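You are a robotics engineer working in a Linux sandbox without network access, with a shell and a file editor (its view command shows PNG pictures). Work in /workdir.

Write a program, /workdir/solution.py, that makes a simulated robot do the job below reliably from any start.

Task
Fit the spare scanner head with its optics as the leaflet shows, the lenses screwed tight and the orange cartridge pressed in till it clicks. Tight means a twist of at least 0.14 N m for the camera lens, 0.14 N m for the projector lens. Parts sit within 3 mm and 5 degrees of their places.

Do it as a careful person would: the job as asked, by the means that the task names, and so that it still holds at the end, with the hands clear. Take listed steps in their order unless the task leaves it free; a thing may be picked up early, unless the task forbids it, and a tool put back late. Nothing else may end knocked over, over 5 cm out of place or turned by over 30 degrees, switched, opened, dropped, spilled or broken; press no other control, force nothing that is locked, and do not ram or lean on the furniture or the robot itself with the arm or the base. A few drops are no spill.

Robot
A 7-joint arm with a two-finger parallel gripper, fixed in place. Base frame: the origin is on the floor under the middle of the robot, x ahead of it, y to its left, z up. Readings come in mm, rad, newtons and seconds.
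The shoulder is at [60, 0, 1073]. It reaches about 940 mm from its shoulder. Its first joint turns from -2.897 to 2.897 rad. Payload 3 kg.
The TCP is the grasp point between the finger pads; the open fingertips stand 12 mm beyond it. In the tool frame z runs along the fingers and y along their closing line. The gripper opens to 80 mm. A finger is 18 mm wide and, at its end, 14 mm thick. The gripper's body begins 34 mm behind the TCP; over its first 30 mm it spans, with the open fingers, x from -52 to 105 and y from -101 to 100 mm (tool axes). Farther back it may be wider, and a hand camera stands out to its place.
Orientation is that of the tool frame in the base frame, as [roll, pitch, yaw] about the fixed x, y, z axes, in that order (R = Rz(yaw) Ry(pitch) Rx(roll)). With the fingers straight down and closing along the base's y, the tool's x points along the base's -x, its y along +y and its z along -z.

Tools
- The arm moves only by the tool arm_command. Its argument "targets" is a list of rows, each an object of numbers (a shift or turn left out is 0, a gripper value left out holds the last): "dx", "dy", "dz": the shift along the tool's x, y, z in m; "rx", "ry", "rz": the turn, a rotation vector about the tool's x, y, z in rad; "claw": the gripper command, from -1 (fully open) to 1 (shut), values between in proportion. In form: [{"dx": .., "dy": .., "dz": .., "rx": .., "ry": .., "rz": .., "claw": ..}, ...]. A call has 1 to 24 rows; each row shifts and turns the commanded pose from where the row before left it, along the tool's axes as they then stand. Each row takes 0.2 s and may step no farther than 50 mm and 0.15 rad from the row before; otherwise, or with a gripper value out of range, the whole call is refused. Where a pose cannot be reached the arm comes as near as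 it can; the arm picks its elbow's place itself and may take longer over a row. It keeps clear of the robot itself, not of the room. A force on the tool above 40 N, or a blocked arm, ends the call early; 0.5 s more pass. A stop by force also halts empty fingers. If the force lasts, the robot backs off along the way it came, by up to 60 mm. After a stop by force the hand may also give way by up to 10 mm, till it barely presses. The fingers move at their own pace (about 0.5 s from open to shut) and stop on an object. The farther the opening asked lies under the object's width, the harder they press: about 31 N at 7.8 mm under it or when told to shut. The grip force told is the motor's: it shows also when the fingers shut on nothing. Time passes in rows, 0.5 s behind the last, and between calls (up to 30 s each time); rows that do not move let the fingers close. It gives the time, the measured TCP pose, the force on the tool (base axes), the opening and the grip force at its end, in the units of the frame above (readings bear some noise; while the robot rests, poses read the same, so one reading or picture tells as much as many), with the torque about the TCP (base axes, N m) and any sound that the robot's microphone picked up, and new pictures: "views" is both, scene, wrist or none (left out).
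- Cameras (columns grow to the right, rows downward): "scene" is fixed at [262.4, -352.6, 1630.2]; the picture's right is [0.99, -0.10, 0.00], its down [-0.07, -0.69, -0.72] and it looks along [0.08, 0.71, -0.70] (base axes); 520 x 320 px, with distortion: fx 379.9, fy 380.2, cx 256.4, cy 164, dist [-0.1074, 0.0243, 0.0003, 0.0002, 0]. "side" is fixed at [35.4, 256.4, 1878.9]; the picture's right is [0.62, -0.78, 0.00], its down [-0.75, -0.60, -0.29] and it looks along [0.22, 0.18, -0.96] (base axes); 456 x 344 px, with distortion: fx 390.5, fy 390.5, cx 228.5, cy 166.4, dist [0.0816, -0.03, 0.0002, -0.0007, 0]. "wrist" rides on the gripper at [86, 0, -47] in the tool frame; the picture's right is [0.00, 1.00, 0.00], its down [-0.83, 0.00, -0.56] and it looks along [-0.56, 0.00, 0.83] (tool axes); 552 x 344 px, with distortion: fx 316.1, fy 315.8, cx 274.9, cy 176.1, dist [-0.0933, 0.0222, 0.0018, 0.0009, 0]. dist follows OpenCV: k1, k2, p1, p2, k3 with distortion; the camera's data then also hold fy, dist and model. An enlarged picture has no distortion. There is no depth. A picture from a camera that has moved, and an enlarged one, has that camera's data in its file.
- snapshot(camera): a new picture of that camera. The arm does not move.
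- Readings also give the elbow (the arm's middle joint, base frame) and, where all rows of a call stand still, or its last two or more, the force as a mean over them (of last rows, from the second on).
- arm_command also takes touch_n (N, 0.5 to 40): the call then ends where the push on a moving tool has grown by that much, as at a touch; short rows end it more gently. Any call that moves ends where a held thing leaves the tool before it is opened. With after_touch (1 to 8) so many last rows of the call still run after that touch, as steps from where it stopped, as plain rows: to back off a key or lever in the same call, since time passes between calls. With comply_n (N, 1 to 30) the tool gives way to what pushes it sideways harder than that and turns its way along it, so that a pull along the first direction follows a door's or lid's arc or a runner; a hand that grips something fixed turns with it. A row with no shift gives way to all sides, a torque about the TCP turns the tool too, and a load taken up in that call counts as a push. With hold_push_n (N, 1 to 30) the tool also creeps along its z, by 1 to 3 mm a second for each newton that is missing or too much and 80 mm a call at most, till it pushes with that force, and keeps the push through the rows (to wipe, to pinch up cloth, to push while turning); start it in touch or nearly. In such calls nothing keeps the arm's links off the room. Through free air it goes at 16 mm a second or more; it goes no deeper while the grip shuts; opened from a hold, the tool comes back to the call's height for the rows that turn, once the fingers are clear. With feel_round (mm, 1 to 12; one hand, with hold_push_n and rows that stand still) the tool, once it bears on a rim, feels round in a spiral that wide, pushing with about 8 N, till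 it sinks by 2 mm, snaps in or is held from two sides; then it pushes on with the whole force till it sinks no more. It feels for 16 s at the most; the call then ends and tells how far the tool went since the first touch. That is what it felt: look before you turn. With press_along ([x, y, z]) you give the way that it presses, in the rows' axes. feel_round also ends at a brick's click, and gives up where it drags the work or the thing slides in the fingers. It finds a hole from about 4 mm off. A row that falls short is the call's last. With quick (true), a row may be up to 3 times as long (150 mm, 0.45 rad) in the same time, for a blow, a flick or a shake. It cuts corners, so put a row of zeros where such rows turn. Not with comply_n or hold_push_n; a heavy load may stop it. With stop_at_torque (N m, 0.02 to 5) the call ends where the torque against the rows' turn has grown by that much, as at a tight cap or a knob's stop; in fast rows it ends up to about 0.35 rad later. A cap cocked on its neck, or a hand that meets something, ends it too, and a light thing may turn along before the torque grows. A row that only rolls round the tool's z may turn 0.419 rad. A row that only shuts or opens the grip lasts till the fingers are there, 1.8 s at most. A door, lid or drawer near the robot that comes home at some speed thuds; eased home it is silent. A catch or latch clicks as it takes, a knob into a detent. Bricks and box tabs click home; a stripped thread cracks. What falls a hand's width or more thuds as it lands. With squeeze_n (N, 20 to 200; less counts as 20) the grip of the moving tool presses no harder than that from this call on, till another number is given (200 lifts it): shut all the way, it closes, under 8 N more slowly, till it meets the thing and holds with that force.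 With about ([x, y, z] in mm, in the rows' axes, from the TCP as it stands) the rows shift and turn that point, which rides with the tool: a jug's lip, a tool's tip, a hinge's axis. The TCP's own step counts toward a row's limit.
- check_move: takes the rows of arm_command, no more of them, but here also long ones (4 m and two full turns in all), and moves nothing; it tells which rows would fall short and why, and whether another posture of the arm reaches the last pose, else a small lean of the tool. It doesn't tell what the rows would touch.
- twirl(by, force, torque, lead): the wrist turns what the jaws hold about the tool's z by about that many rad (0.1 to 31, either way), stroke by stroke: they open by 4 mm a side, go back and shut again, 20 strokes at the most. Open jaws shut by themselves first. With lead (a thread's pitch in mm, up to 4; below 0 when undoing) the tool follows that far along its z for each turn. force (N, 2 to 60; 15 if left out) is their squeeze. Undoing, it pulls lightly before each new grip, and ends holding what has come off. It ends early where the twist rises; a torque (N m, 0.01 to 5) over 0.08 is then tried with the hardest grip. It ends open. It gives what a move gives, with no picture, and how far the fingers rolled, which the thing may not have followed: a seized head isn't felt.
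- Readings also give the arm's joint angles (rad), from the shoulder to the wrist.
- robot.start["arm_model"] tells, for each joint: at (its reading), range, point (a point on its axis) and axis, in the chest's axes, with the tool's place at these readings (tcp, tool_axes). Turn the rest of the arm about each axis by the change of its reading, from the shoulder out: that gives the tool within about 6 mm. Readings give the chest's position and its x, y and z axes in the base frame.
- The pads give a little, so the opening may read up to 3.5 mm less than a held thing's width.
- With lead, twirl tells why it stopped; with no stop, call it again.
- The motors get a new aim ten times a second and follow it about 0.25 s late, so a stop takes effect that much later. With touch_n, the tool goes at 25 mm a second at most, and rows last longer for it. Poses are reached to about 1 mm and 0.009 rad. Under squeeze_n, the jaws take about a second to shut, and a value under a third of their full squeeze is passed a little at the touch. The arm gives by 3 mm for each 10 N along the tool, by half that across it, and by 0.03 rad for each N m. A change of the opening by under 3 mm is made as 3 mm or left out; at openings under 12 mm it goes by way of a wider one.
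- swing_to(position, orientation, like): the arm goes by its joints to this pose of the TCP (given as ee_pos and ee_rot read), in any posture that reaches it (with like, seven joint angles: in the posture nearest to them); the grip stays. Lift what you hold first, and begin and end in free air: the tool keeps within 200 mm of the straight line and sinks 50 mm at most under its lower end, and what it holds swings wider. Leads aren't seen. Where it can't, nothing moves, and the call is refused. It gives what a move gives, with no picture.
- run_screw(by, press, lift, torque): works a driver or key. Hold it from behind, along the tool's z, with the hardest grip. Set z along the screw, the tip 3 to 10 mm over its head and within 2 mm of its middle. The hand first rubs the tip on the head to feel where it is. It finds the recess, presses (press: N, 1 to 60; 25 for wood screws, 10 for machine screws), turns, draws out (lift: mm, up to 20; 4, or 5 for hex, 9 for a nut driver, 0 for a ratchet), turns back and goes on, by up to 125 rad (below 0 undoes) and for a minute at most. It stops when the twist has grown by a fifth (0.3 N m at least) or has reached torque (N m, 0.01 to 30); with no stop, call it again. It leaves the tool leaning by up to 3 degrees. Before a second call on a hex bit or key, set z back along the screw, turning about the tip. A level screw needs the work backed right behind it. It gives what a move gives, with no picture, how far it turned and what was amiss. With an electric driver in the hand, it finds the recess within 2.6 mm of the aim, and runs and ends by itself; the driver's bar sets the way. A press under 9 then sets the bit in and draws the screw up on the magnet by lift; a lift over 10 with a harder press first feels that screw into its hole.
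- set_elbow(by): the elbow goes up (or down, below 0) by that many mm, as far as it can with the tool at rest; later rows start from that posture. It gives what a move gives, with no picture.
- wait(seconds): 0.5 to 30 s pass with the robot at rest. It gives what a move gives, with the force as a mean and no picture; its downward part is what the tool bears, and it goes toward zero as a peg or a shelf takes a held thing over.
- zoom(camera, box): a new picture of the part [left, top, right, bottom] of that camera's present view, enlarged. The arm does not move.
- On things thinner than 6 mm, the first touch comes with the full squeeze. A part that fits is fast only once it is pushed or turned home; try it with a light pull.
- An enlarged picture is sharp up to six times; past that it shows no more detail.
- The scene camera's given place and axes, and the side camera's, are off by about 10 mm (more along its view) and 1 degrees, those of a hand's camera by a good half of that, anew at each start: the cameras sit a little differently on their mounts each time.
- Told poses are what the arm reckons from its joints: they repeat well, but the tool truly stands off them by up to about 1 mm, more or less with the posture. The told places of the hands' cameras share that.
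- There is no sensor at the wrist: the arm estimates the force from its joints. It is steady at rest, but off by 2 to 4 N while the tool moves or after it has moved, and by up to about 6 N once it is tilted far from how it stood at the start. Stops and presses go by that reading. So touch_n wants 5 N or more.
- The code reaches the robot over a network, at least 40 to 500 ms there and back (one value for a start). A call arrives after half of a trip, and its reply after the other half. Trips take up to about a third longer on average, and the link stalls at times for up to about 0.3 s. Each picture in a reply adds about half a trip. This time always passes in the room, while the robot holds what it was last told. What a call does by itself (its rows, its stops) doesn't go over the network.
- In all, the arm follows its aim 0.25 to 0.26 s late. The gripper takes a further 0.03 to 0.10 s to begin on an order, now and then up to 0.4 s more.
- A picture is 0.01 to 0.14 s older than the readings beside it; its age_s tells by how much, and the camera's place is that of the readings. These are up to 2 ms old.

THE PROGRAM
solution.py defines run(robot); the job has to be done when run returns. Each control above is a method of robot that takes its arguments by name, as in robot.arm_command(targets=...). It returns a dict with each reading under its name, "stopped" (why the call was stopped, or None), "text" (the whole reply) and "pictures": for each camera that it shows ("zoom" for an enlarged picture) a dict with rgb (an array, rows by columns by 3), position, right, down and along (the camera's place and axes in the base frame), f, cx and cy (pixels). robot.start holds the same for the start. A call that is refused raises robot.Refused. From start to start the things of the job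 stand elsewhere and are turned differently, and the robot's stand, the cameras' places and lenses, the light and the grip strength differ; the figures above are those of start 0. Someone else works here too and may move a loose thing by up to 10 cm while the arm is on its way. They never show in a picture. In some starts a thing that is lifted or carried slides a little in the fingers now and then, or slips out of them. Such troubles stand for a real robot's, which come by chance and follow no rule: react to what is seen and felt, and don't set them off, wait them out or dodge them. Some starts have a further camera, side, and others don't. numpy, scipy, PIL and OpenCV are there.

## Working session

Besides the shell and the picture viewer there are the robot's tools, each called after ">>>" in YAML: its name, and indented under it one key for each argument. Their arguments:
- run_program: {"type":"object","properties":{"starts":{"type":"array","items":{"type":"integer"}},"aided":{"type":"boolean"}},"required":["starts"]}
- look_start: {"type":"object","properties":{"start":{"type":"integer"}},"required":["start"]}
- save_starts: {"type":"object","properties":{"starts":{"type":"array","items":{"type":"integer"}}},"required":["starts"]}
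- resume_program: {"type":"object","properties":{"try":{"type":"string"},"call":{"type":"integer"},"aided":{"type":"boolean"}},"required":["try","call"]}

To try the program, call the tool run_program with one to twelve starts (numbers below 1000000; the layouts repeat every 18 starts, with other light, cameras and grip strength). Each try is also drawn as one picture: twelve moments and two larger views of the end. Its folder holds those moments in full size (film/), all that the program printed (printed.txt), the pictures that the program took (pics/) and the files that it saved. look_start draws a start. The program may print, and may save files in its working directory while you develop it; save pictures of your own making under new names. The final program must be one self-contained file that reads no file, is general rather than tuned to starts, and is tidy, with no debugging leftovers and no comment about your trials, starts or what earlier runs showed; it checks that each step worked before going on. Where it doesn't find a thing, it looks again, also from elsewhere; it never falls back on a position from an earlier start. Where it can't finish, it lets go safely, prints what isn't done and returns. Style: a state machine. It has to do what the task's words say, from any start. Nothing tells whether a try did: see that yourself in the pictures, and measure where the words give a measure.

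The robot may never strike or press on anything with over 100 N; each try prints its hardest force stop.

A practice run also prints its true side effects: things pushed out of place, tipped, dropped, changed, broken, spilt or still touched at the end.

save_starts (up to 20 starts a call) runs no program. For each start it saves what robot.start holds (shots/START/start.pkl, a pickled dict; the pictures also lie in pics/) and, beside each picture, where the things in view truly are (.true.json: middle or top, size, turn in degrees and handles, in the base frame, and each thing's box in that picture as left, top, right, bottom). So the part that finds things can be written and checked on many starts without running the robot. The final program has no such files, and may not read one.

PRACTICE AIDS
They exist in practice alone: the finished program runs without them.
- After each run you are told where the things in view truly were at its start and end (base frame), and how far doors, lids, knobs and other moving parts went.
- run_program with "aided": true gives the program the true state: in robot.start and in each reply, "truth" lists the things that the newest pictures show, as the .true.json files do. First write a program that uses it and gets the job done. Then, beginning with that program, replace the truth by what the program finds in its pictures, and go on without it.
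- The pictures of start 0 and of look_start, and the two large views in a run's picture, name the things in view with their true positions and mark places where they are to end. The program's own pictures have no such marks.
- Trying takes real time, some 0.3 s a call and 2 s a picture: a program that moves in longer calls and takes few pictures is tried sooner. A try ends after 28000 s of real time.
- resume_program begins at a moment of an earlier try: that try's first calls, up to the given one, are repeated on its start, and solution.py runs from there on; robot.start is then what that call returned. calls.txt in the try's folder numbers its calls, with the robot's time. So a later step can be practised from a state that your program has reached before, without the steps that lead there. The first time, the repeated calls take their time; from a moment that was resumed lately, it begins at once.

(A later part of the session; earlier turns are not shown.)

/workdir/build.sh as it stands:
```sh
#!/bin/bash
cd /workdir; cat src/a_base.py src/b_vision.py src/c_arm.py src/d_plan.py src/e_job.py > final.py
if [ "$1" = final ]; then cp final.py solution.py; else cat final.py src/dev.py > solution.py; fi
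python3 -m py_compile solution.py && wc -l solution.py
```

```bash
cd /workdir && cat src/e_job.py
```

```text
# ---------------------------------------------------------------- the job

STEPS = (*((FILTER, y) for y in MOUNTS_Y),
         *zip((CAMERA, PROJECTOR, CAMERA), MOUNTS_Y),
         (GUARD, MOUNTS_Y[1]),
         *((HOOD, y) for y in MOUNTS_Y),
         (CARTRIDGE, PORT_Y))
CALIBRATION_POSES = ((-30, 25, 180, 0, 0, 0), (-20, 60, 150, 0.9, 0, 0), (-20, 50, 140, 0, 0, -0.3),
                     (-25, 25, 140, 0, 0.4, 0), (-10, 25, 112, 0, 0, 0), (-50, 25, 150, 0, -0.25, 0),
                     (-20, 0, 140, 0, 0, 0.3), (-20, -10, 150, -0.9, 0, 0))
OVERVIEW_POSE = (-105, 0, 270, 0, 0.15, 0)
SURVEY_POSES = ((-105, -300, 270, 0, 0.15, 0), OVERVIEW_POSE, (-105, 300, 270, 0, 0.15, 0))
SEARCH_POSES = ((-150, 400, 230, 0, 0.2, 0), (-60, 400, 230, 0.3, 0, 0), (-30, 250, 230, -0.5, 0, 0),
                (-150, 130, 230, 0, 0.2, 0), (-150, -130, 230, 0, 0.2, 0), (-30, -250, 230, 0.5, 0, 0),
                (-60, -400, 230, -0.3, 0, 0), (-150, -400, 230, 0, 0.2, 0))
STROKE = 2.4
TIGHT = 0.22            # N m: the twist asked for, and a margin for the reading
GUARD_LEAN = 0.08
SEATED = 3              # how far over its seat a part may seem to stand
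MOST_SLIDE = 22         # how far a part may have sunk in the fingers
MOST_SETBACKS, MOST_APPROACHES, MOST_STROKES = 10, 24, 20


class Job:
    """The state machine: each state is a method that returns the next state."""

    def __init__(self, robot):
        self.arm = Arm(robot)
        self.bench = Bench(self.arm)
        self.outline = None     # the head's, as seen once the bench frame is calibrated
        self.head_in_doubt = False
        self.target = None      # the loose part that the hand is after
        self.grasp = None
        self.held = None        # the part in the hand, in the tool frame
        self.goal = None        # the tool pose that seats the part; None while no part is near its seat
        self.turned = 0.        # how far the lens has been screwed in
        self.begin_step()

    def begin_step(self):
        self.setbacks = 0
        self.tried = []         # the grasp poses that the hand has gone for
        self.wanted = []        # the grasps for which room is being made
        self.shunned = []       # where nothing is to be set down again

    def run(self):
        state = self.find_head
        while state:
            try:
                state = state()
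            except (Setback, self.arm.robot.Refused, ValueError, cv2.error) as setback:
                print(f"{state.__name__}: {setback}")
                self.setbacks += 1
                if state == self.give_up:
                    break
                state = self.recover if self.setbacks <= MOST_SETBACKS else self.give_up
        left = STEPS[len(self.bench.fitted):]
        print("Not done: " + ", ".join(kind.name for kind, _ in left) if left else "The head is fitted.")

    @property
    def seat(self):
        kind, y = STEPS[len(self.bench.fitted)]
        return standing(kind, 0, y, kind.seat)

    @property
    def kind(self):
        return self.seat.kind

    @property
    def holding(self):
        return self.held is not None and self.arm.width > EMPTY

    def observe(self):
        view = self.arm.look()
        self.bench.note(view, dict.fromkeys(kind for kind, _ in STEPS[len(self.bench.fitted):]))
        return view

    def follow(self, way, opening=None):
        for pose in way:
            self.arm.sweep(pose, opening=opening, step=CARRYING_STEP if self.held else FREE_STEP)

    def travel(self, goal):
        """Go to goal by a clear way, if there is one."""
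        way = self.bench.way_to(goal, self.arm.width, self.held)
        self.follow(way or [])
        return way is not None

    def let_go(self, opening):
        self.arm.grip(opening)
        self.held = None

    # ---- taking stock

    def find_head(self):
        """Find the head from afar, then its mounts from above."""
        arm = self.arm
        pictures = arm.robot.start["pictures"]
        if self.setbacks:
            pictures = {name: arm.robot.snapshot(camera=name)["pictures"][name] for name in pictures}
        blocks = sorted((block for picture in pictures.values()
                         for block in green_blocks(View(picture, camera_frame(picture)))),
                        key=lambda block: block[0])
        if not blocks:
            arm.move(arm.aim + 0.5 * YAW)
            raise Setback("the head is not in sight")
        _, middle, along = blocks[self.setbacks % len(blocks)]
        yaw = heading(middle) + wrap(2 * (along + np.pi / 2 - heading(middle))) / 2
        arm.shift_bench(inv(arm.bench) @ frame((*middle, USUAL_TABLE_HEIGHT), (0, 0, yaw)))
        above = (-90 + 25 * (self.setbacks % 3), MOUNTS_Y[1], 230 + 40 * (self.setbacks % 2), 0, 0, 0)
        self.follow([np.r_[-110, arm.aim[1], 260, arm.aim[3:]], above], FULLY_OPEN)
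        view = arm.look()
        for depth in sorted(range(-40, 41, 10), key=abs):       # the camera's place is least sure in depth
            view.camera = arm.tool @ arm.mount @ frame((0, 0, depth))
            row = row_of_three(candidates(view, [standing(MOUNT, floor=MOUNT_HEIGHT)],
                                          lambda spots: np.abs(spots[:, 0]) < 110))
            if row:
                arm.mount = inv(arm.tool) @ view.camera
                arm.shift_bench(frame((*row[0][:2], 0), (0, 0, row[1] % np.pi - np.pi / 2))
                                @ frame((0, -MOUNTS_Y[1], 0)))
                return self.touch_head
        raise Setback("the mounts are not in sight")

    def touch_head(self):
        """Take the height of the head by touching it between two mounts."""
        arm = self.arm
        level = grip_at(np.array([0, np.mean(MOUNTS_Y[:2])]), HEAD_HEIGHT, 0)
        arm.move(level + 25 * UP, opening=0)
        if arm.feel(level - 25 * UP, step=1.5):
            raise Setback("the head is not under the fingers")
        arm.shift_bench(frame((0, 0, arm.pose[2] - level[2])))
        arm.move(arm.aim + 45 * UP)
        return self.calibrate

    def calibrate(self):
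        """Look at the mounts from many sides, which fixes the head's place and the camera's."""
        shots = []
        for pose in CALIBRATION_POSES:
            self.arm.sweep(pose, opening=FULLY_OPEN)
            shots.append((self.arm.look(), self.arm.tool))
        self.arm.calibrate(shots)
        self.arm.move(OVERVIEW_POSE)
        self.outline, self.setbacks = head_outline(self.arm.look()), 0
        return self.survey

    def check_head(self):
        """The head stands loose: if the work has shifted it, let the bench frame follow."""
        self.head_in_doubt = False
        if self.travel(OVERVIEW_POSE):
            motion = head_motion(head_outline(self.arm.look()) - self.outline)
            self.arm.shift_bench(motion)
            self.bench.loose = [part.seen_from(inv(motion)) for part in self.bench.loose]
        return self.choose

    def survey(self):
        """Look over the whole table, and from more places while the next part is missing."""
        turned = [np.add(pose, turn * YAW) for turn in (0, 0.7, -0.7) for pose in SEARCH_POSES]
        for count, pose in enumerate((*SURVEY_POSES, *turned), 1):
            if self.travel(pose):
                self.observe()
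            if count >= len(SURVEY_POSES):
                if any(part.kind is self.kind for part in self.bench.loose):
                    return self.choose
                self.bench.upset.add(self.kind)
        print(f"survey: no {self.kind.name} is to be seen")
        return self.give_up

    # ---- picking up

    def choose(self):
        """Pick the part for the next step, or one that stands in its way, and go over it."""
        if self.head_in_doubt:
            return self.check_head
        parts = sorted((part for part in self.bench.loose if part.kind is self.kind),
                       key=lambda part: norm(part.middle - self.arm.shoulder))
        if not parts:
            return self.survey
        if len(self.tried) > MOST_APPROACHES:
            print(f"choose: the {self.kind.name} does not come to hand")
            return self.give_up
        if any(self.approach(part) for part in parts):
            return self.sight
        self.wanted = self.bench.grasps_if_alone(parts[0])
        blockers = dict.fromkeys(other for grasp in self.wanted for other in self.bench.loose
                                 if other is not parts[0] and self.bench.hinders(other, grasp))
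        if any(self.approach(other) for other in blockers):
            return self.sight
        raise Setback(f"the {self.kind.name} cannot be reached")

    def approach(self, part):
        """Go over the part with the fingers open, for a grasp that has not failed twice."""
        for grasp in self.bench.grasps(part):
            if sum(grasp.resembles(pose) for pose in self.tried) >= 2:
                continue
            way = self.bench.way_to(backed(grasp.pose, HOVER), max(grasp.opening, self.arm.width),
                                    then=[grasp.pose])
            if way is not None:
                self.target, self.grasp = part, grasp
                self.tried.append(grasp.pose)
                self.follow(way, grasp.opening)
                return True
        return False

    def track(self, view):
        """Let the grasp follow the target as the view shows it. Tells whether it may still be there."""
        whole = len(outline(view, self.target)[0])
        view.screens = self.bench.obstacles()
        if view.read(view.free, outline(view, self.target)[1]).sum() < 0.3 * whole:
            return True
        part = fitted(view, slid(view, self.target, 8))
        if part.support < 0.6 or not part.matches(self.target):
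            return False
        turn = Rotation.from_matrix((part.place @ inv(self.target.place))[:3, :3]).as_rotvec()
        motion = frame(part.middle, turn * [0, 0, 1]) @ frame(-self.target.middle)
        self.grasp.pose = tool_pose(motion @ tool_frame(self.grasp.pose), self.grasp.pose[3])
        self.target.place = part.place
        return True

    def sight(self):
        """Measure the part from above and again from close by; if it has moved, plan anew."""
        arm, bench, grasp = self.arm, self.bench, self.grasp
        view = self.observe()
        if not any(map(self.target.matches, bench.loose)):
            return self.choose
        bench.loose = [part for part in bench.loose if not self.target.matches(part)]
        if not self.track(view):
            return self.choose
        if bench.clearance([grasp.pose, backed(grasp.pose, 30)], grasp.opening) < 0.5:
            bench.loose.append(self.target)
            return self.choose
        arm.move(backed(grasp.pose, CLOSE))
        if self.track(arm.look()):
            return self.take
        arm.move(backed(grasp.pose, HOVER))
        self.observe()
        return self.choose

    def pick_up(self, goal):
        """Come down round the target, close on it and draw it gently to goal."""
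        arm, grasp, kind = self.arm, self.grasp, self.target.kind
        if not arm.feel(grasp.pose, near=1.5):
            raise Setback("something is in the way of the fingers")
        arm.grip(0)
        if kind in LENSES and grasp.width == kind.width and abs(arm.width - 2 * kind.radius) < 3:
            grasp.width, grasp.purpose = 2 * kind.radius, "shift"       # caught by its thick end
        if not max(grasp.width - 8, EMPTY) < arm.width < grasp.width + 2.5 + 30 * grasp.misfit:
            self.let_go(grasp.opening)
            raise Setback(f"the fingers did not close on the {kind.name}")
        self.held = grasp.hold(self.target, arm.tool)
        if not arm.feel(goal, near=10) or not self.holding:
            self.let_go(grasp.opening)
            raise Setback(f"the {kind.name} did not come along")

    def take(self):
        pose = self.grasp.pose
        self.pick_up(backed(pose, 25) + 20 * UP)
        return self.bring if self.grasp.purpose == "fit" and self.held.kind is self.kind else self.set_down

    def set_down(self):
        """Put the held part where, and the way round that, it is easy to take."""
        arm, name = self.arm, self.held.kind.name
        for pose, part in islice(self.bench.rests(self.held, self.grasp, self.shunned, self.wanted), 12):
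            way = self.bench.way_to(pose + 35 * UP, arm.width, self.held, then=[pose])
            if way is not None:
                self.shunned.append(Solid(frame(part.middle), (5, 100)))
                self.follow(way)
                arm.feel(pose - 12 * UP, near=17)
                if arm.pose[2] - pose[2] > MOST_SLIDE or not self.holding:
                    raise Setback(f"the {name} did not come down on the table")
                self.let_go(self.grasp.opening)
                self.bench.loose.append(part)
                arm.move(arm.aim + 50 * UP, step=25)
                return self.choose
        raise Setback(f"there is no free place for the {name}")

    # ---- fitting

    def seated_pose(self, yaw):
        """The tool pose at which the held part sits in its seat.

        The guard goes in with the hand leaning a little away from the leaflet.
        """
        place = self.seat.place
        if self.kind is GUARD:
            pivot = frame((0, 0, GUARD.seat + 4))
            place = (frame((0, 0, GUARD.radius * GUARD_LEAN)) @ pivot
                     @ frame(turn=(0, -GUARD_LEAN, 0)) @ inv(pivot) @ place)
        tool = tool_frame([0, 0, 0, yaw, 0, 0])
        tool = frame(turn=np.cross(tool[:3, :3] @ self.held.axis, place[:3, 2])) @ tool
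        tool[:3, 3] = place[:3, 3] - tool[:3, :3] @ self.held.middle
        return tool_pose(tool, yaw)

    def bring(self):
        """Carry the part over its seat."""
        yaw = {GUARD: np.copysign(np.pi / 2, self.grasp.pose[3]), CARTRIDGE: 0.8,
               CAMERA: STROKE / 2, PROJECTOR: STROKE / 2}.get(self.kind, 0)
        self.goal = self.seated_pose(yaw)
        if not self.travel(self.goal + (self.kind.entry + 28) * UP):
            raise Setback(f"there is no way to the seat of the {self.kind.name}")
        self.arm.sounds, self.turned = "", 0.
        return self.insert

    def insert(self):
        """Lower the part till it bears; where it may have caught on a rim, feel for the way in."""
        arm = self.arm
        arm.advance(self.goal - 4 * UP, step=4, touch_n=TOUCH)
        before = np.inf
        while self.holding and self.goal[2] + SEATED < arm.pose[2] < before - 1.5:
            before = arm.pose[2]
            arm.push(12, 3, feel_round=3)
            self.head_in_doubt |= norm((arm.pose - self.goal)[:2]) > 1.5
            self.goal[:2] = arm.pose[:2]
        self.let_go(self.grasp.width + 10)
        return self.probe

    def probe(self):
        """Feel with the fingertips whether the part is in its seat, over it or not there at all."""
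        arm, kind = self.arm, self.kind
        level = grip_at(self.goal, kind.seat + kind.height, *self.goal[3:])
        if not self.travel(level + (kind.entry + 8) * UP):
            raise Setback(f"there is no way to the seat of the {kind.name}")
        arm.grip(kind.rim)
        arm.feel(level - 8 * UP, near=8 + SEATED)
        rise = arm.pose[2] - level[2]
        if rise < -THREAD_DEPTH - SEATED:
            self.goal = None
            raise Setback(f"the {kind.name} is not in its seat")
        if rise > SEATED:
            return self.retake
        return self.screw if kind in LENSES else self.press if kind is CARTRIDGE else self.next_step

    def retake(self):
        """Lift off the part that the fingertips have found perched, to take it afresh from the table."""
        arm, kind = self.arm, self.kind
        pose = arm.pose - (kind.height - kind.tips) * UP
        self.target = Part(kind, nudged(self.seat.place, (pose - self.goal) * UP))
        self.grasp = Grasp(pose, kind.width, "shift", skew=(0, pose[5]))
        arm.move(arm.aim + 5 * UP)
        arm.grip(self.grasp.opening)
        self.pick_up(self.goal + (kind.entry + 25) * UP)
        self.goal = None
        return self.set_down

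    def screw(self):
        """Turn the lens in, stroke by stroke and slowly toward the end, till it is tight."""
        arm, kind = self.arm, self.kind
        arm.move(arm.aim + 5 * UP)
        arm.grip(kind.width + 10)
        for _ in range(MOST_STROKES):
            tips = kind.seat + kind.tips - THREAD_DEPTH * min(self.turned / THREAD, 1)
            arm.roll(arm.aim[3] - STROKE / 2, 0.4)
            if not arm.feel(grip_at(self.goal, tips, STROKE / 2), near=2.5):
                raise Setback("something is in the way of the fingers")
            arm.grip(0)
            if abs(arm.width - kind.width) > 4:
                raise Setback(f"the fingers did not close on the {kind.name}")
            self.stroke()
            force, twist = arm.force, arm.twist
            arm.grip(kind.width + 10)
            self.goal[:2] += np.clip(0.08 * (force - arm.force)[:2], -0.8, 0.8)
            if twist - arm.twist > TIGHT and self.turned > THREAD - 0.6:
                return self.next_step
        raise Setback(f"the {kind.name} does not come tight")

    def stroke(self):
        """One turn of the wrist; where the twist rises, it goes on in small steps till it is firm."""
        arm = self.arm
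        start, idle, easy = arm.pose[3], arm.twist, THREAD - 0.8 - self.turned
        if easy > 0.2:
            free = arm.roll(min(easy, STROKE), 0.4, stop_at_torque=0.45)
        else:
            free = arm.roll(1.15, 0.05, stop_at_torque=0.35)
        for _ in range(0 if free else 14):
            arm.roll(0.02, 0.02)
            if arm.twist - idle > 2 * TIGHT:
                break
        self.turned += start - arm.pose[3]

    def press(self):
        """Push on the cartridge's cap with the shut fingers, harder each time, till it clicks."""
        arm = self.arm
        for force, deeper in ((24, 0), (30, 0), (30, 3)):
            arm.push(force, 10)
            arm.advance(arm.aim - deeper * UP, step=1)
            if "snap" in arm.sounds or "click" in arm.sounds:
                return self.next_step
        raise Setback("the cartridge did not click")

    def next_step(self):
        self.back_off()
        self.bench.fitted.append(Part(self.kind, nudged(
            self.seat.place, -THREAD_DEPTH * (self.kind in LENSES) * UP)))
        self.goal = None
        self.begin_step()
        return self.choose if len(self.bench.fitted) < len(STEPS) else self.park

    # ---- ending, and getting over a setback

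    def back_off(self):
        """Draw a low hand back along its fingers, or straight up if that leaves more room."""
        arm = self.arm
        if arm.aim[2] < 140:
            arm.move(max((arm.aim + 60 * UP, backed(arm.aim, 60)), key=lambda pose: self.bench.clearance(
                between(arm.aim, pose, 30, 1), arm.width)), step=20)

    def recover(self):
        """Come free, and go on from what is in the hand, in the seat or on the table."""
        arm = self.arm
        if self.holding or (self.goal is not None and norm((arm.aim - self.goal)[:2]) > 25):
            self.goal = None
        if not self.holding:
            self.let_go(arm.width + 12 * (arm.width > EMPTY and arm.reply["finger_force"] > 5))
        self.back_off()
        if self.outline is None:
            return self.find_head
        self.head_in_doubt = True
        self.bench.upset |= {self.kind, self.target.kind if self.target else self.kind}
        return self.set_down if self.holding else self.survey if self.goal is None else self.probe

    def give_up(self):
        """Put down what is held, if need be just where the hand is, and draw back."""
        if self.holding:
            with suppress(Setback):
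                self.set_down()
        if self.holding:
            self.arm.feel(self.arm.aim * (1 - UP))
            self.let_go(self.grasp.opening)
        self.back_off()
        self.travel(OVERVIEW_POSE)

    def park(self):
        self.travel(OVERVIEW_POSE)


def run(robot):
    Job(robot).run()
```

```bash
cd /workdir && cat src/dev.py && cat u12.py && ls runs | tail -15 && cat ed.py
```

```text
# ================================================================ development harness
import pickle, time, traceback
np.set_printoptions(precision=2, suppress=True, linewidth=200)
LOG = []
TRACE = open('trace.txt', 'w', buffering=1)
def trace(*a): print(*a, file=TRACE)
class Proxy:
    def __init__(s, robot):
        s.robot = robot; s.start = robot.start; s.Refused = robot.Refused; s.n = 0; s.job = None
    def __getattr__(s, name):
        def call(**kw):
            s.n += 1
            r = getattr(s.robot, name)(**kw)
            j = s.job
            if name == 'check_move':
                trace(f'  #{s.n} check', r['text'][:260].replace('\n', ' | ')); return r
            if 'ee_pos' in r:
                T = inv(j.arm.bench) @ frame(r['ee_pos'], Rotation.from_euler('xyz', r['ee_rot']).as_rotvec())
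                p = tool_pose(T, j.arm.aim[3])
                extra = [l for l in r['text'].split('\n') if l.startswith(('heard', 'the tool went'))]
                opts = {k: v for k, v in kw.items() if k != 'targets'}
                trace(f"  #{s.n} t{r['t']:.0f} n{len(kw.get('targets', []))} [{p[0]:.1f} {p[1]:.1f} {p[2]:.1f} | {p[3]:.3f} {p[4]:.3f} {p[5]:.3f}] F{r['ft_force']} Tz{r['ft_torque'][2]} w{r['width']} q7 {r['joint angles'][6]:.2f}", opts or '', (r['stopped'] or '')[11:75], extra or '')
            if r.get('pictures'):
                tr = [(t['name'], apply(inv(j.arm.bench), t['centre']).round(1), t['tilt'] if 'tilt' in t else None) for t in r.get('truth', [])]
                LOG.append(dict(n=s.n, state=getattr(j, 'state_name', ''), reply={k: v for k, v in r.items()}, bench=j.arm.bench.copy(), mount=j.arm.mount.copy(), yaw=j.arm.aim[3], held=j.held and (j.held.kind.name, j.held.place.copy()), step=len(j.bench.fitted), target=j.target and (j.target.kind.name, j.target.place.copy()), loose=[(q.kind.name, q.place.copy()) for q in j.bench.loose]))
                if getattr(j, 'target', None) is not None and tr:
                    near = min(tr, key=lambda t: norm(t[1] - (j.target.middle if not j.held else apply(T, j.held.middle))))
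                    trace('      truth', *near, '' if not j.held else f'in tool {apply(inv(T), near[1])}')
            return r
        return call
def dev_run(robot, main):
    t0 = time.time(); c0 = time.process_time()
    proxy = Proxy(robot)
    try:
        main(proxy)
    except Exception:
        traceback.print_exc()
    finally:
        pickle.dump(LOG, open('log.pkl', 'wb'))
        print('real', round(time.time() - t0), 'cpu', round(time.process_time() - c0), time.strftime('%H:%M:%S', time.gmtime(t0)))

def wrap_state(name):
    f = getattr(Job, name)
    def g(self):
        self.state_name = name
        trace(f'== {name} step {len(self.bench.fitted)} cpu {time.process_time():.0f}')
        try:
            r = f(self)
        except Exception as e:
            trace('   !!', repr(e)); raise
        if name == 'survey': trace('   loose', [(q.kind.name[:4], *q.middle[:2].round().astype(int).tolist()) for q in self.bench.loose])
        if name == 'sight' and self.target: trace('   target', self.target.kind.name, self.target.middle, self.target.axis, self.grasp.purpose, self.grasp.pose, self.grasp.width, self.grasp.spare)
        if name == 'take': trace('   held', self.held.middle, self.held.axis)
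        if name == 'screw': trace('   turned', round(self.turned, 2), 'centre', self.goal[:2])
        if name in ('calibrate', 'touch_head', 'find_head', 'check_head'): trace('   bench', self.arm.bench[:3, 3], 'mount', self.arm.mount[:3, 3])
        if name == 'bring': trace('   goal', self.goal)
        return r
    g.__name__ = name
    setattr(Job, name, g)
for _n in [k for k, f in vars(Job).items() if callable(f) and f.__code__.co_argcount == 1 and k not in ('run', 'observe', 'back_off', 'stroke', 'begin_step')]: wrap_state(_n)
FITS = []; _fitted = fitted
def fitted(*a):
    FITS[:] = [_fitted(*a)]; return FITS[0]
_track = Job.track
def track(self, view):
    old = self.target.middle.copy(); FITS.clear(); r = _track(self, view); trace('   track', r, *((round(float(FITS[-1].support), 2), FITS[-1].middle - old) if FITS else ('hidden',))); return r
Job.track = track
def run(robot):
    def main(proxy):
        proxy.job = Job(proxy); proxy.job.run()
    dev_run(robot, main)
exec(open('/workdir/t6.py').read().split("if __name__")[0])
import re
run=sys.argv[1]; arm,b,parts=setup(int(run.split('start')[1])%18); st=''; out=[]
for l in open(f'runs/{run}/trace.txt'):
    if l.startswith('=='): st=l.split()[1:4]
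    m=re.match(r'  #(\d+) t\d+ n\d+ \[(\S+) (\S+) (\S+) \| (\S+) (\S+) (\S+)\] F(\[.*?\]) Tz\S+ w(\S+) q7 (\S+)',l)
    if m:
        p=np.array(list(map(float,m.groups()[1:7]))); pts=apply(tool_frame(p),hand(float(m[9]))); d=FURNITURE[-2].distance(pts)
        w=FURNITURE[-2].distance(arm.posture(p).housing()).min()-WRIST_RADIUS
        if min(d.min(),w)<float(sys.argv[2]): print(m[1],*st,p,m[8],'hand',d.min().round(),hand(float(m[9]))[d.argmin()].round(),'wrist',w.round(),'q7',m[10])
031_start172
032_start172
033_start172
034_start172
035_start172
036_start168
036_start171
036_start172
036_start173
036_start174
036_start175
036_start176
036_start177
036_start178
036_start179
def sub(f,a,b,n=1):
    s=open(f).read(); assert s.count(a)==n,(f,a,s.count(a))
    open(f,'w').write(s.replace(a,b))
def cut(f,a,b,new):
    s=open(f).read(); assert s.count(a)==1,(a,s.count(a)); i=s.index(a); j=s.index(b,i) if b else len(s); open(f,'w').write(s[:i]+new+s[j:])
A,B,C,D,J,V=[f'/workdir/src/{x}.py' for x in ('a_base','b_vision','c_arm','d_plan','e_job','dev')]
```

```bash
cd /workdir && python3 u12.py 036_start178 8 | grep -v -E " (screw|probe|insert) " | cut -c1-170 | head -20; cat runs/036_start178/printed.txt | head -20; ls runs/036_start178
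```

```text
422 take step 9 [ 129.1  -391.4    23.1     0.56   -0.2     0.  ] [-1.1, -0.8, 0.6] hand 86.0 [-19. 101. -34.] wrist 7.0 q7 -1.41
423 take step 9 [ 129.6  -391.     23.      0.56   -0.2     0.  ] [-0.3, -1.7, 0.4] hand 86.0 [-19. 101. -34.] wrist 6.0 q7 -1.41
461 take step 10 [ 105.6  -261.1    22.1    -1.81    0.92   -0.25] [-0.6, -2.7, -0.6] hand 6.0 [108. -16. -37.] wrist 74.0 q7 0.58
462 take step 10 [ 105.8  -261.4    22.3    -1.81    0.92   -0.25] [-1.7, -4.0, -0.2] hand 6.0 [108. -16. -37.] wrist 74.0 q7 0.59
The head is fitted.
real 622 cpu 48 14:15:50
calls.txt
film
film.png
log.pkl
pics
printed.txt
solution.py
trace.txt
```

```bash
cd /workdir && sed -n '/#41[5-9] /,/#43[0-2] /p' runs/036_start178/trace.txt | cut -c1-190 | head -30; echo ...; sed -n '/#45[3-9] /,/#47[0-2] /p' runs/036_start178/trace.txt | cut -c1-190 | head -36; ls runs/036_start178/film
```

```text
  #415 t601 n3 [-0.3 25.5 185.5 | 0.002 0.002 0.004] F[1.1, -0.6, -0.3] Tz-0.13 w44.3 q7 -0.13   
== choose step 9 cpu 34
  #416 check every row is in reach
  #417 t604 n10 [112.7 -403.0 185.0 | 0.559 -0.204 -0.006] F[0.2, -0.1, -0.3] Tz0.02 w69.3 q7 -1.41   
  #418 t605 n2 [112.0 -403.6 115.5 | 0.555 -0.204 -0.002] F[-1.2, -1.6, -0.3] Tz0.14 w69.3 q7 -1.43   
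== sight step 9 cpu 35
  #419 t606 n1 [112.2 -403.2 115.4 | 0.555 -0.204 -0.002] F[-0.9, -0.9, -0.3] Tz0.15 w69.3 q7 -1.43 {'views': 'wrist'}  
   track True 0.84 [-0.38  0.76  0.  ]
  #420 t608 n2 [123.0 -395.4 58.6 | 0.557 -0.204 0.001] F[0.4, -1.1, 2.3] Tz-0.05 w69.3 q7 -1.42   
  #421 t609 n1 [122.5 -395.5 58.1 | 0.555 -0.204 -0.002] F[0.4, -1.8, 2.4] Tz-0.04 w69.3 q7 -1.43 {'views': 'wrist'}  
   track True 0.97 [0.26 0.51 0.  ]
   target hood [ 129.32 -390.98   14.  ] [0. 0. 1.] shift [ 129.32 -390.98   22.55    0.56   -0.2     0.  ] 53 16
== take step 9 cpu 36
  #422 t611 n10 [129.1 -391.4 23.1 | 0.557 -0.197 0.004] F[-1.1, -0.8, 0.6] Tz0.03 w69.3 q7 -1.41 {'touch_n': 8}  
  #423 t613 n1 [129.6 -391.0 23.0 | 0.559 -0.197 0.004] F[-0.3, -1.7, 0.4] Tz0.06 w52.5 q7 -1.41   
  #424 t616 n12 [125.0 -394.4 67.1 | 0.559 -0.197 0.004] F[-0.9, -1.1, 0.5] Tz-0.01 w52.5 q7 -1.42 {'touch_n': 8}  
   held [2.05 0.   8.77] [-0.2   0.   -0.98]
== set_down step 9 cpu 36
  #425 check every row is in reach
  #426 t618 n6 [-0.2 -400.0 66.4 | 0.643 -0.204 0.000] F[-0.4, -2.0, 0.0] Tz0.0 w52.5 q7 -1.72   
  #427 t619 n1 [-0.3 -400.3 57.7 | 0.643 -0.204 0.000] F[-0.1, 0.0, 0.8] Tz0.12 w52.5 q7 -1.72   
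  #428 t622 n12 [-0.6 -400.5 23.2 | 0.643 -0.204 0.000] F[-0.7, -1.4, 1.3] Tz0.12 w52.5 q7 -1.74 {'touch_n': 8} row 11: the force on the tool changed by as much as was asked; t 
  #429 t622 n1 [-0.6 -400.5 23.1 | 0.643 -0.204 0.000] F[-0.8, -1.5, 0.9] Tz0.12 w69.4 q7 -1.74   
  #430 t624 n3 [-0.9 -400.0 72.6 | 0.643 -0.203 0.000] F[-1.2, -1.1, -1.2] Tz-0.08 w69.4 q7 -1.71   
...
  #453 t660 n6 [-19.7 -152.1 185.0 | -0.600 0.307 -0.082] F[0.3, -1.1, -0.4] Tz0.1 w50.2 q7 -0.05   
  #454 t662 n6 [-19.2 -238.9 184.5 | -1.194 0.611 -0.174] F[0.4, -1.5, 0.8] Tz0.08 w50.2 q7 0.23   
  #455 t664 n6 [-19.7 -326.6 184.8 | -1.801 0.922 -0.246] F[-0.2, -2.2, -0.6] Tz0.13 w50.2 q7 0.54   
  #456 t664 n2 [66.8 -326.3 185.2 | -1.806 0.920 -0.240] F[-2.2, -1.4, -0.6] Tz0.0 w50.2 q7 0.70   
  #457 t666 n3 [67.0 -327.1 77.6 | -1.795 0.920 -0.261] F[-1.0, -1.6, 0.4] Tz0.07 w50.2 q7 0.60   
== sight step 10 cpu 41
  #458 t667 n1 [66.8 -327.3 77.3 | -1.797 0.920 -0.259] F[-0.9, -1.9, 0.8] Tz0.11 w50.2 q7 0.60 {'views': 'wrist'}  
   track True 1.0 [-0.4  -0.46  0.  ]
  #459 t668 n2 [91.3 -286.2 42.1 | -1.797 0.923 -0.247] F[-1.9, -1.7, 0.3] Tz0.2 w50.2 q7 0.59   
  #460 t669 n1 [91.4 -286.0 42.4 | -1.797 0.922 -0.246] F[-2.3, -1.8, 0.4] Tz0.17 w50.2 q7 0.59 {'views': 'wrist'}  
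   track True 0.8 [0.13 0.67 0.  ]
   target cartridge [ 102.24 -246.87   11.52] [ 0.27 -0.96  0.08] shift [ 105.97 -260.32   21.73   -1.8     0.92   -0.25] 24 26.0
== take step 10 cpu 42
  #461 t672 n10 [105.6 -261.1 22.1 | -1.806 0.924 -0.247] F[-0.6, -2.7, -0.6] Tz0.19 w50.2 q7 0.58 {'touch_n': 8}  
  #462 t673 n1 [105.8 -261.4 22.3 | -1.806 0.924 -0.248] F[-1.7, -4.0, -0.2] Tz0.09 w24.6 q7 0.59   
  #463 t676 n10 [96.6 -277.2 57.0 | -1.801 0.913 -0.244] F[-0.3, -1.7, -0.7] Tz0.07 w24.6 q7 0.60 {'touch_n': 8}  
   held [ 0.51  0.   18.42] [-0.54  0.   -0.84]
== set_down step 10 cpu 42
  #464 check every row is in reach
  #465 t677 n1 [96.6 -277.0 56.8 | -1.801 0.913 -0.244] F[-0.3, -1.6, -0.6] Tz0.07 w24.6 q7 0.60   
  #466 t679 n9 [-89.9 -319.7 57.4 | -1.276 0.922 -0.004] F[1.2, 0.9, 0.5] Tz0.0 w24.6 q7 0.15   
  #467 t682 n12 [-90.1 -319.6 21.3 | -1.277 0.921 -0.004] F[-0.4, -1.0, 2.8] Tz0.0 w24.6 q7 0.14 {'touch_n': 8} row 11: the force on the tool changed by as much as was asked; t 
  #468 t683 n1 [-90.1 -319.6 21.3 | -1.277 0.921 -0.004] F[-0.2, -1.3, 1.9] Tz0.0 w49.6 q7 0.14   
  #469 t684 n2 [-89.9 -319.1 71.8 | -1.277 0.920 -0.004] F[0.4, -1.9, 0.3] Tz0.01 w49.6 q7 0.15   
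== choose step 10 cpu 42
  #470 check every row is in reach
00_0s.png
01_40s.png
02_75s.png
03_100s.png
04_141s.png
05_194s.png
06_269s.png
07_370s.png
08_509s.png
09_594s.png
10_696s.png
11_780s.png
```

View /workdir/runs/036_start178/film.png

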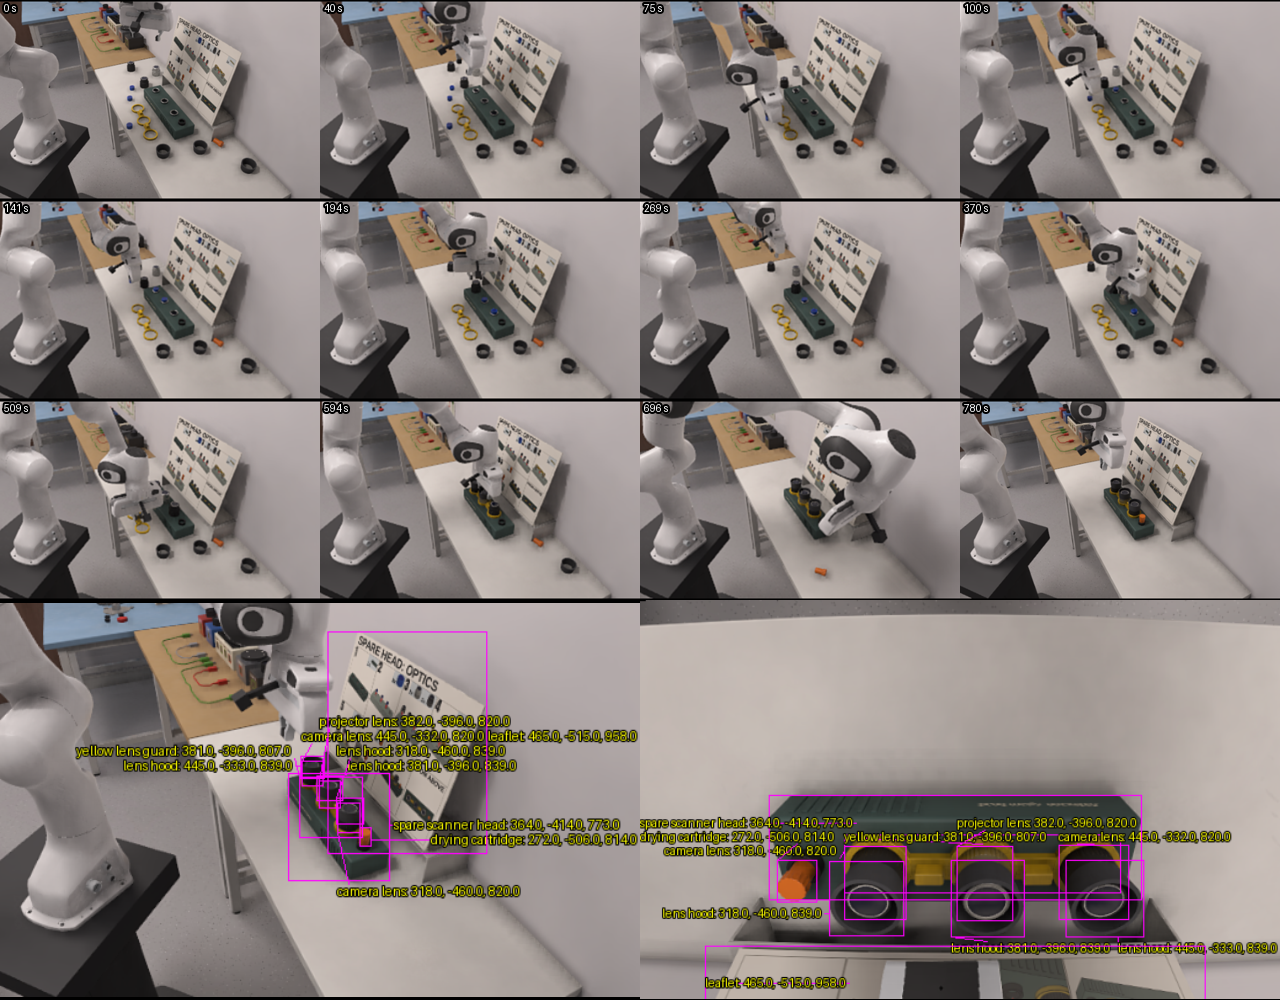

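```bash
cd /workdir && cp -r src src_v7 && ./build.sh
```

```text
1603 solution.py
```

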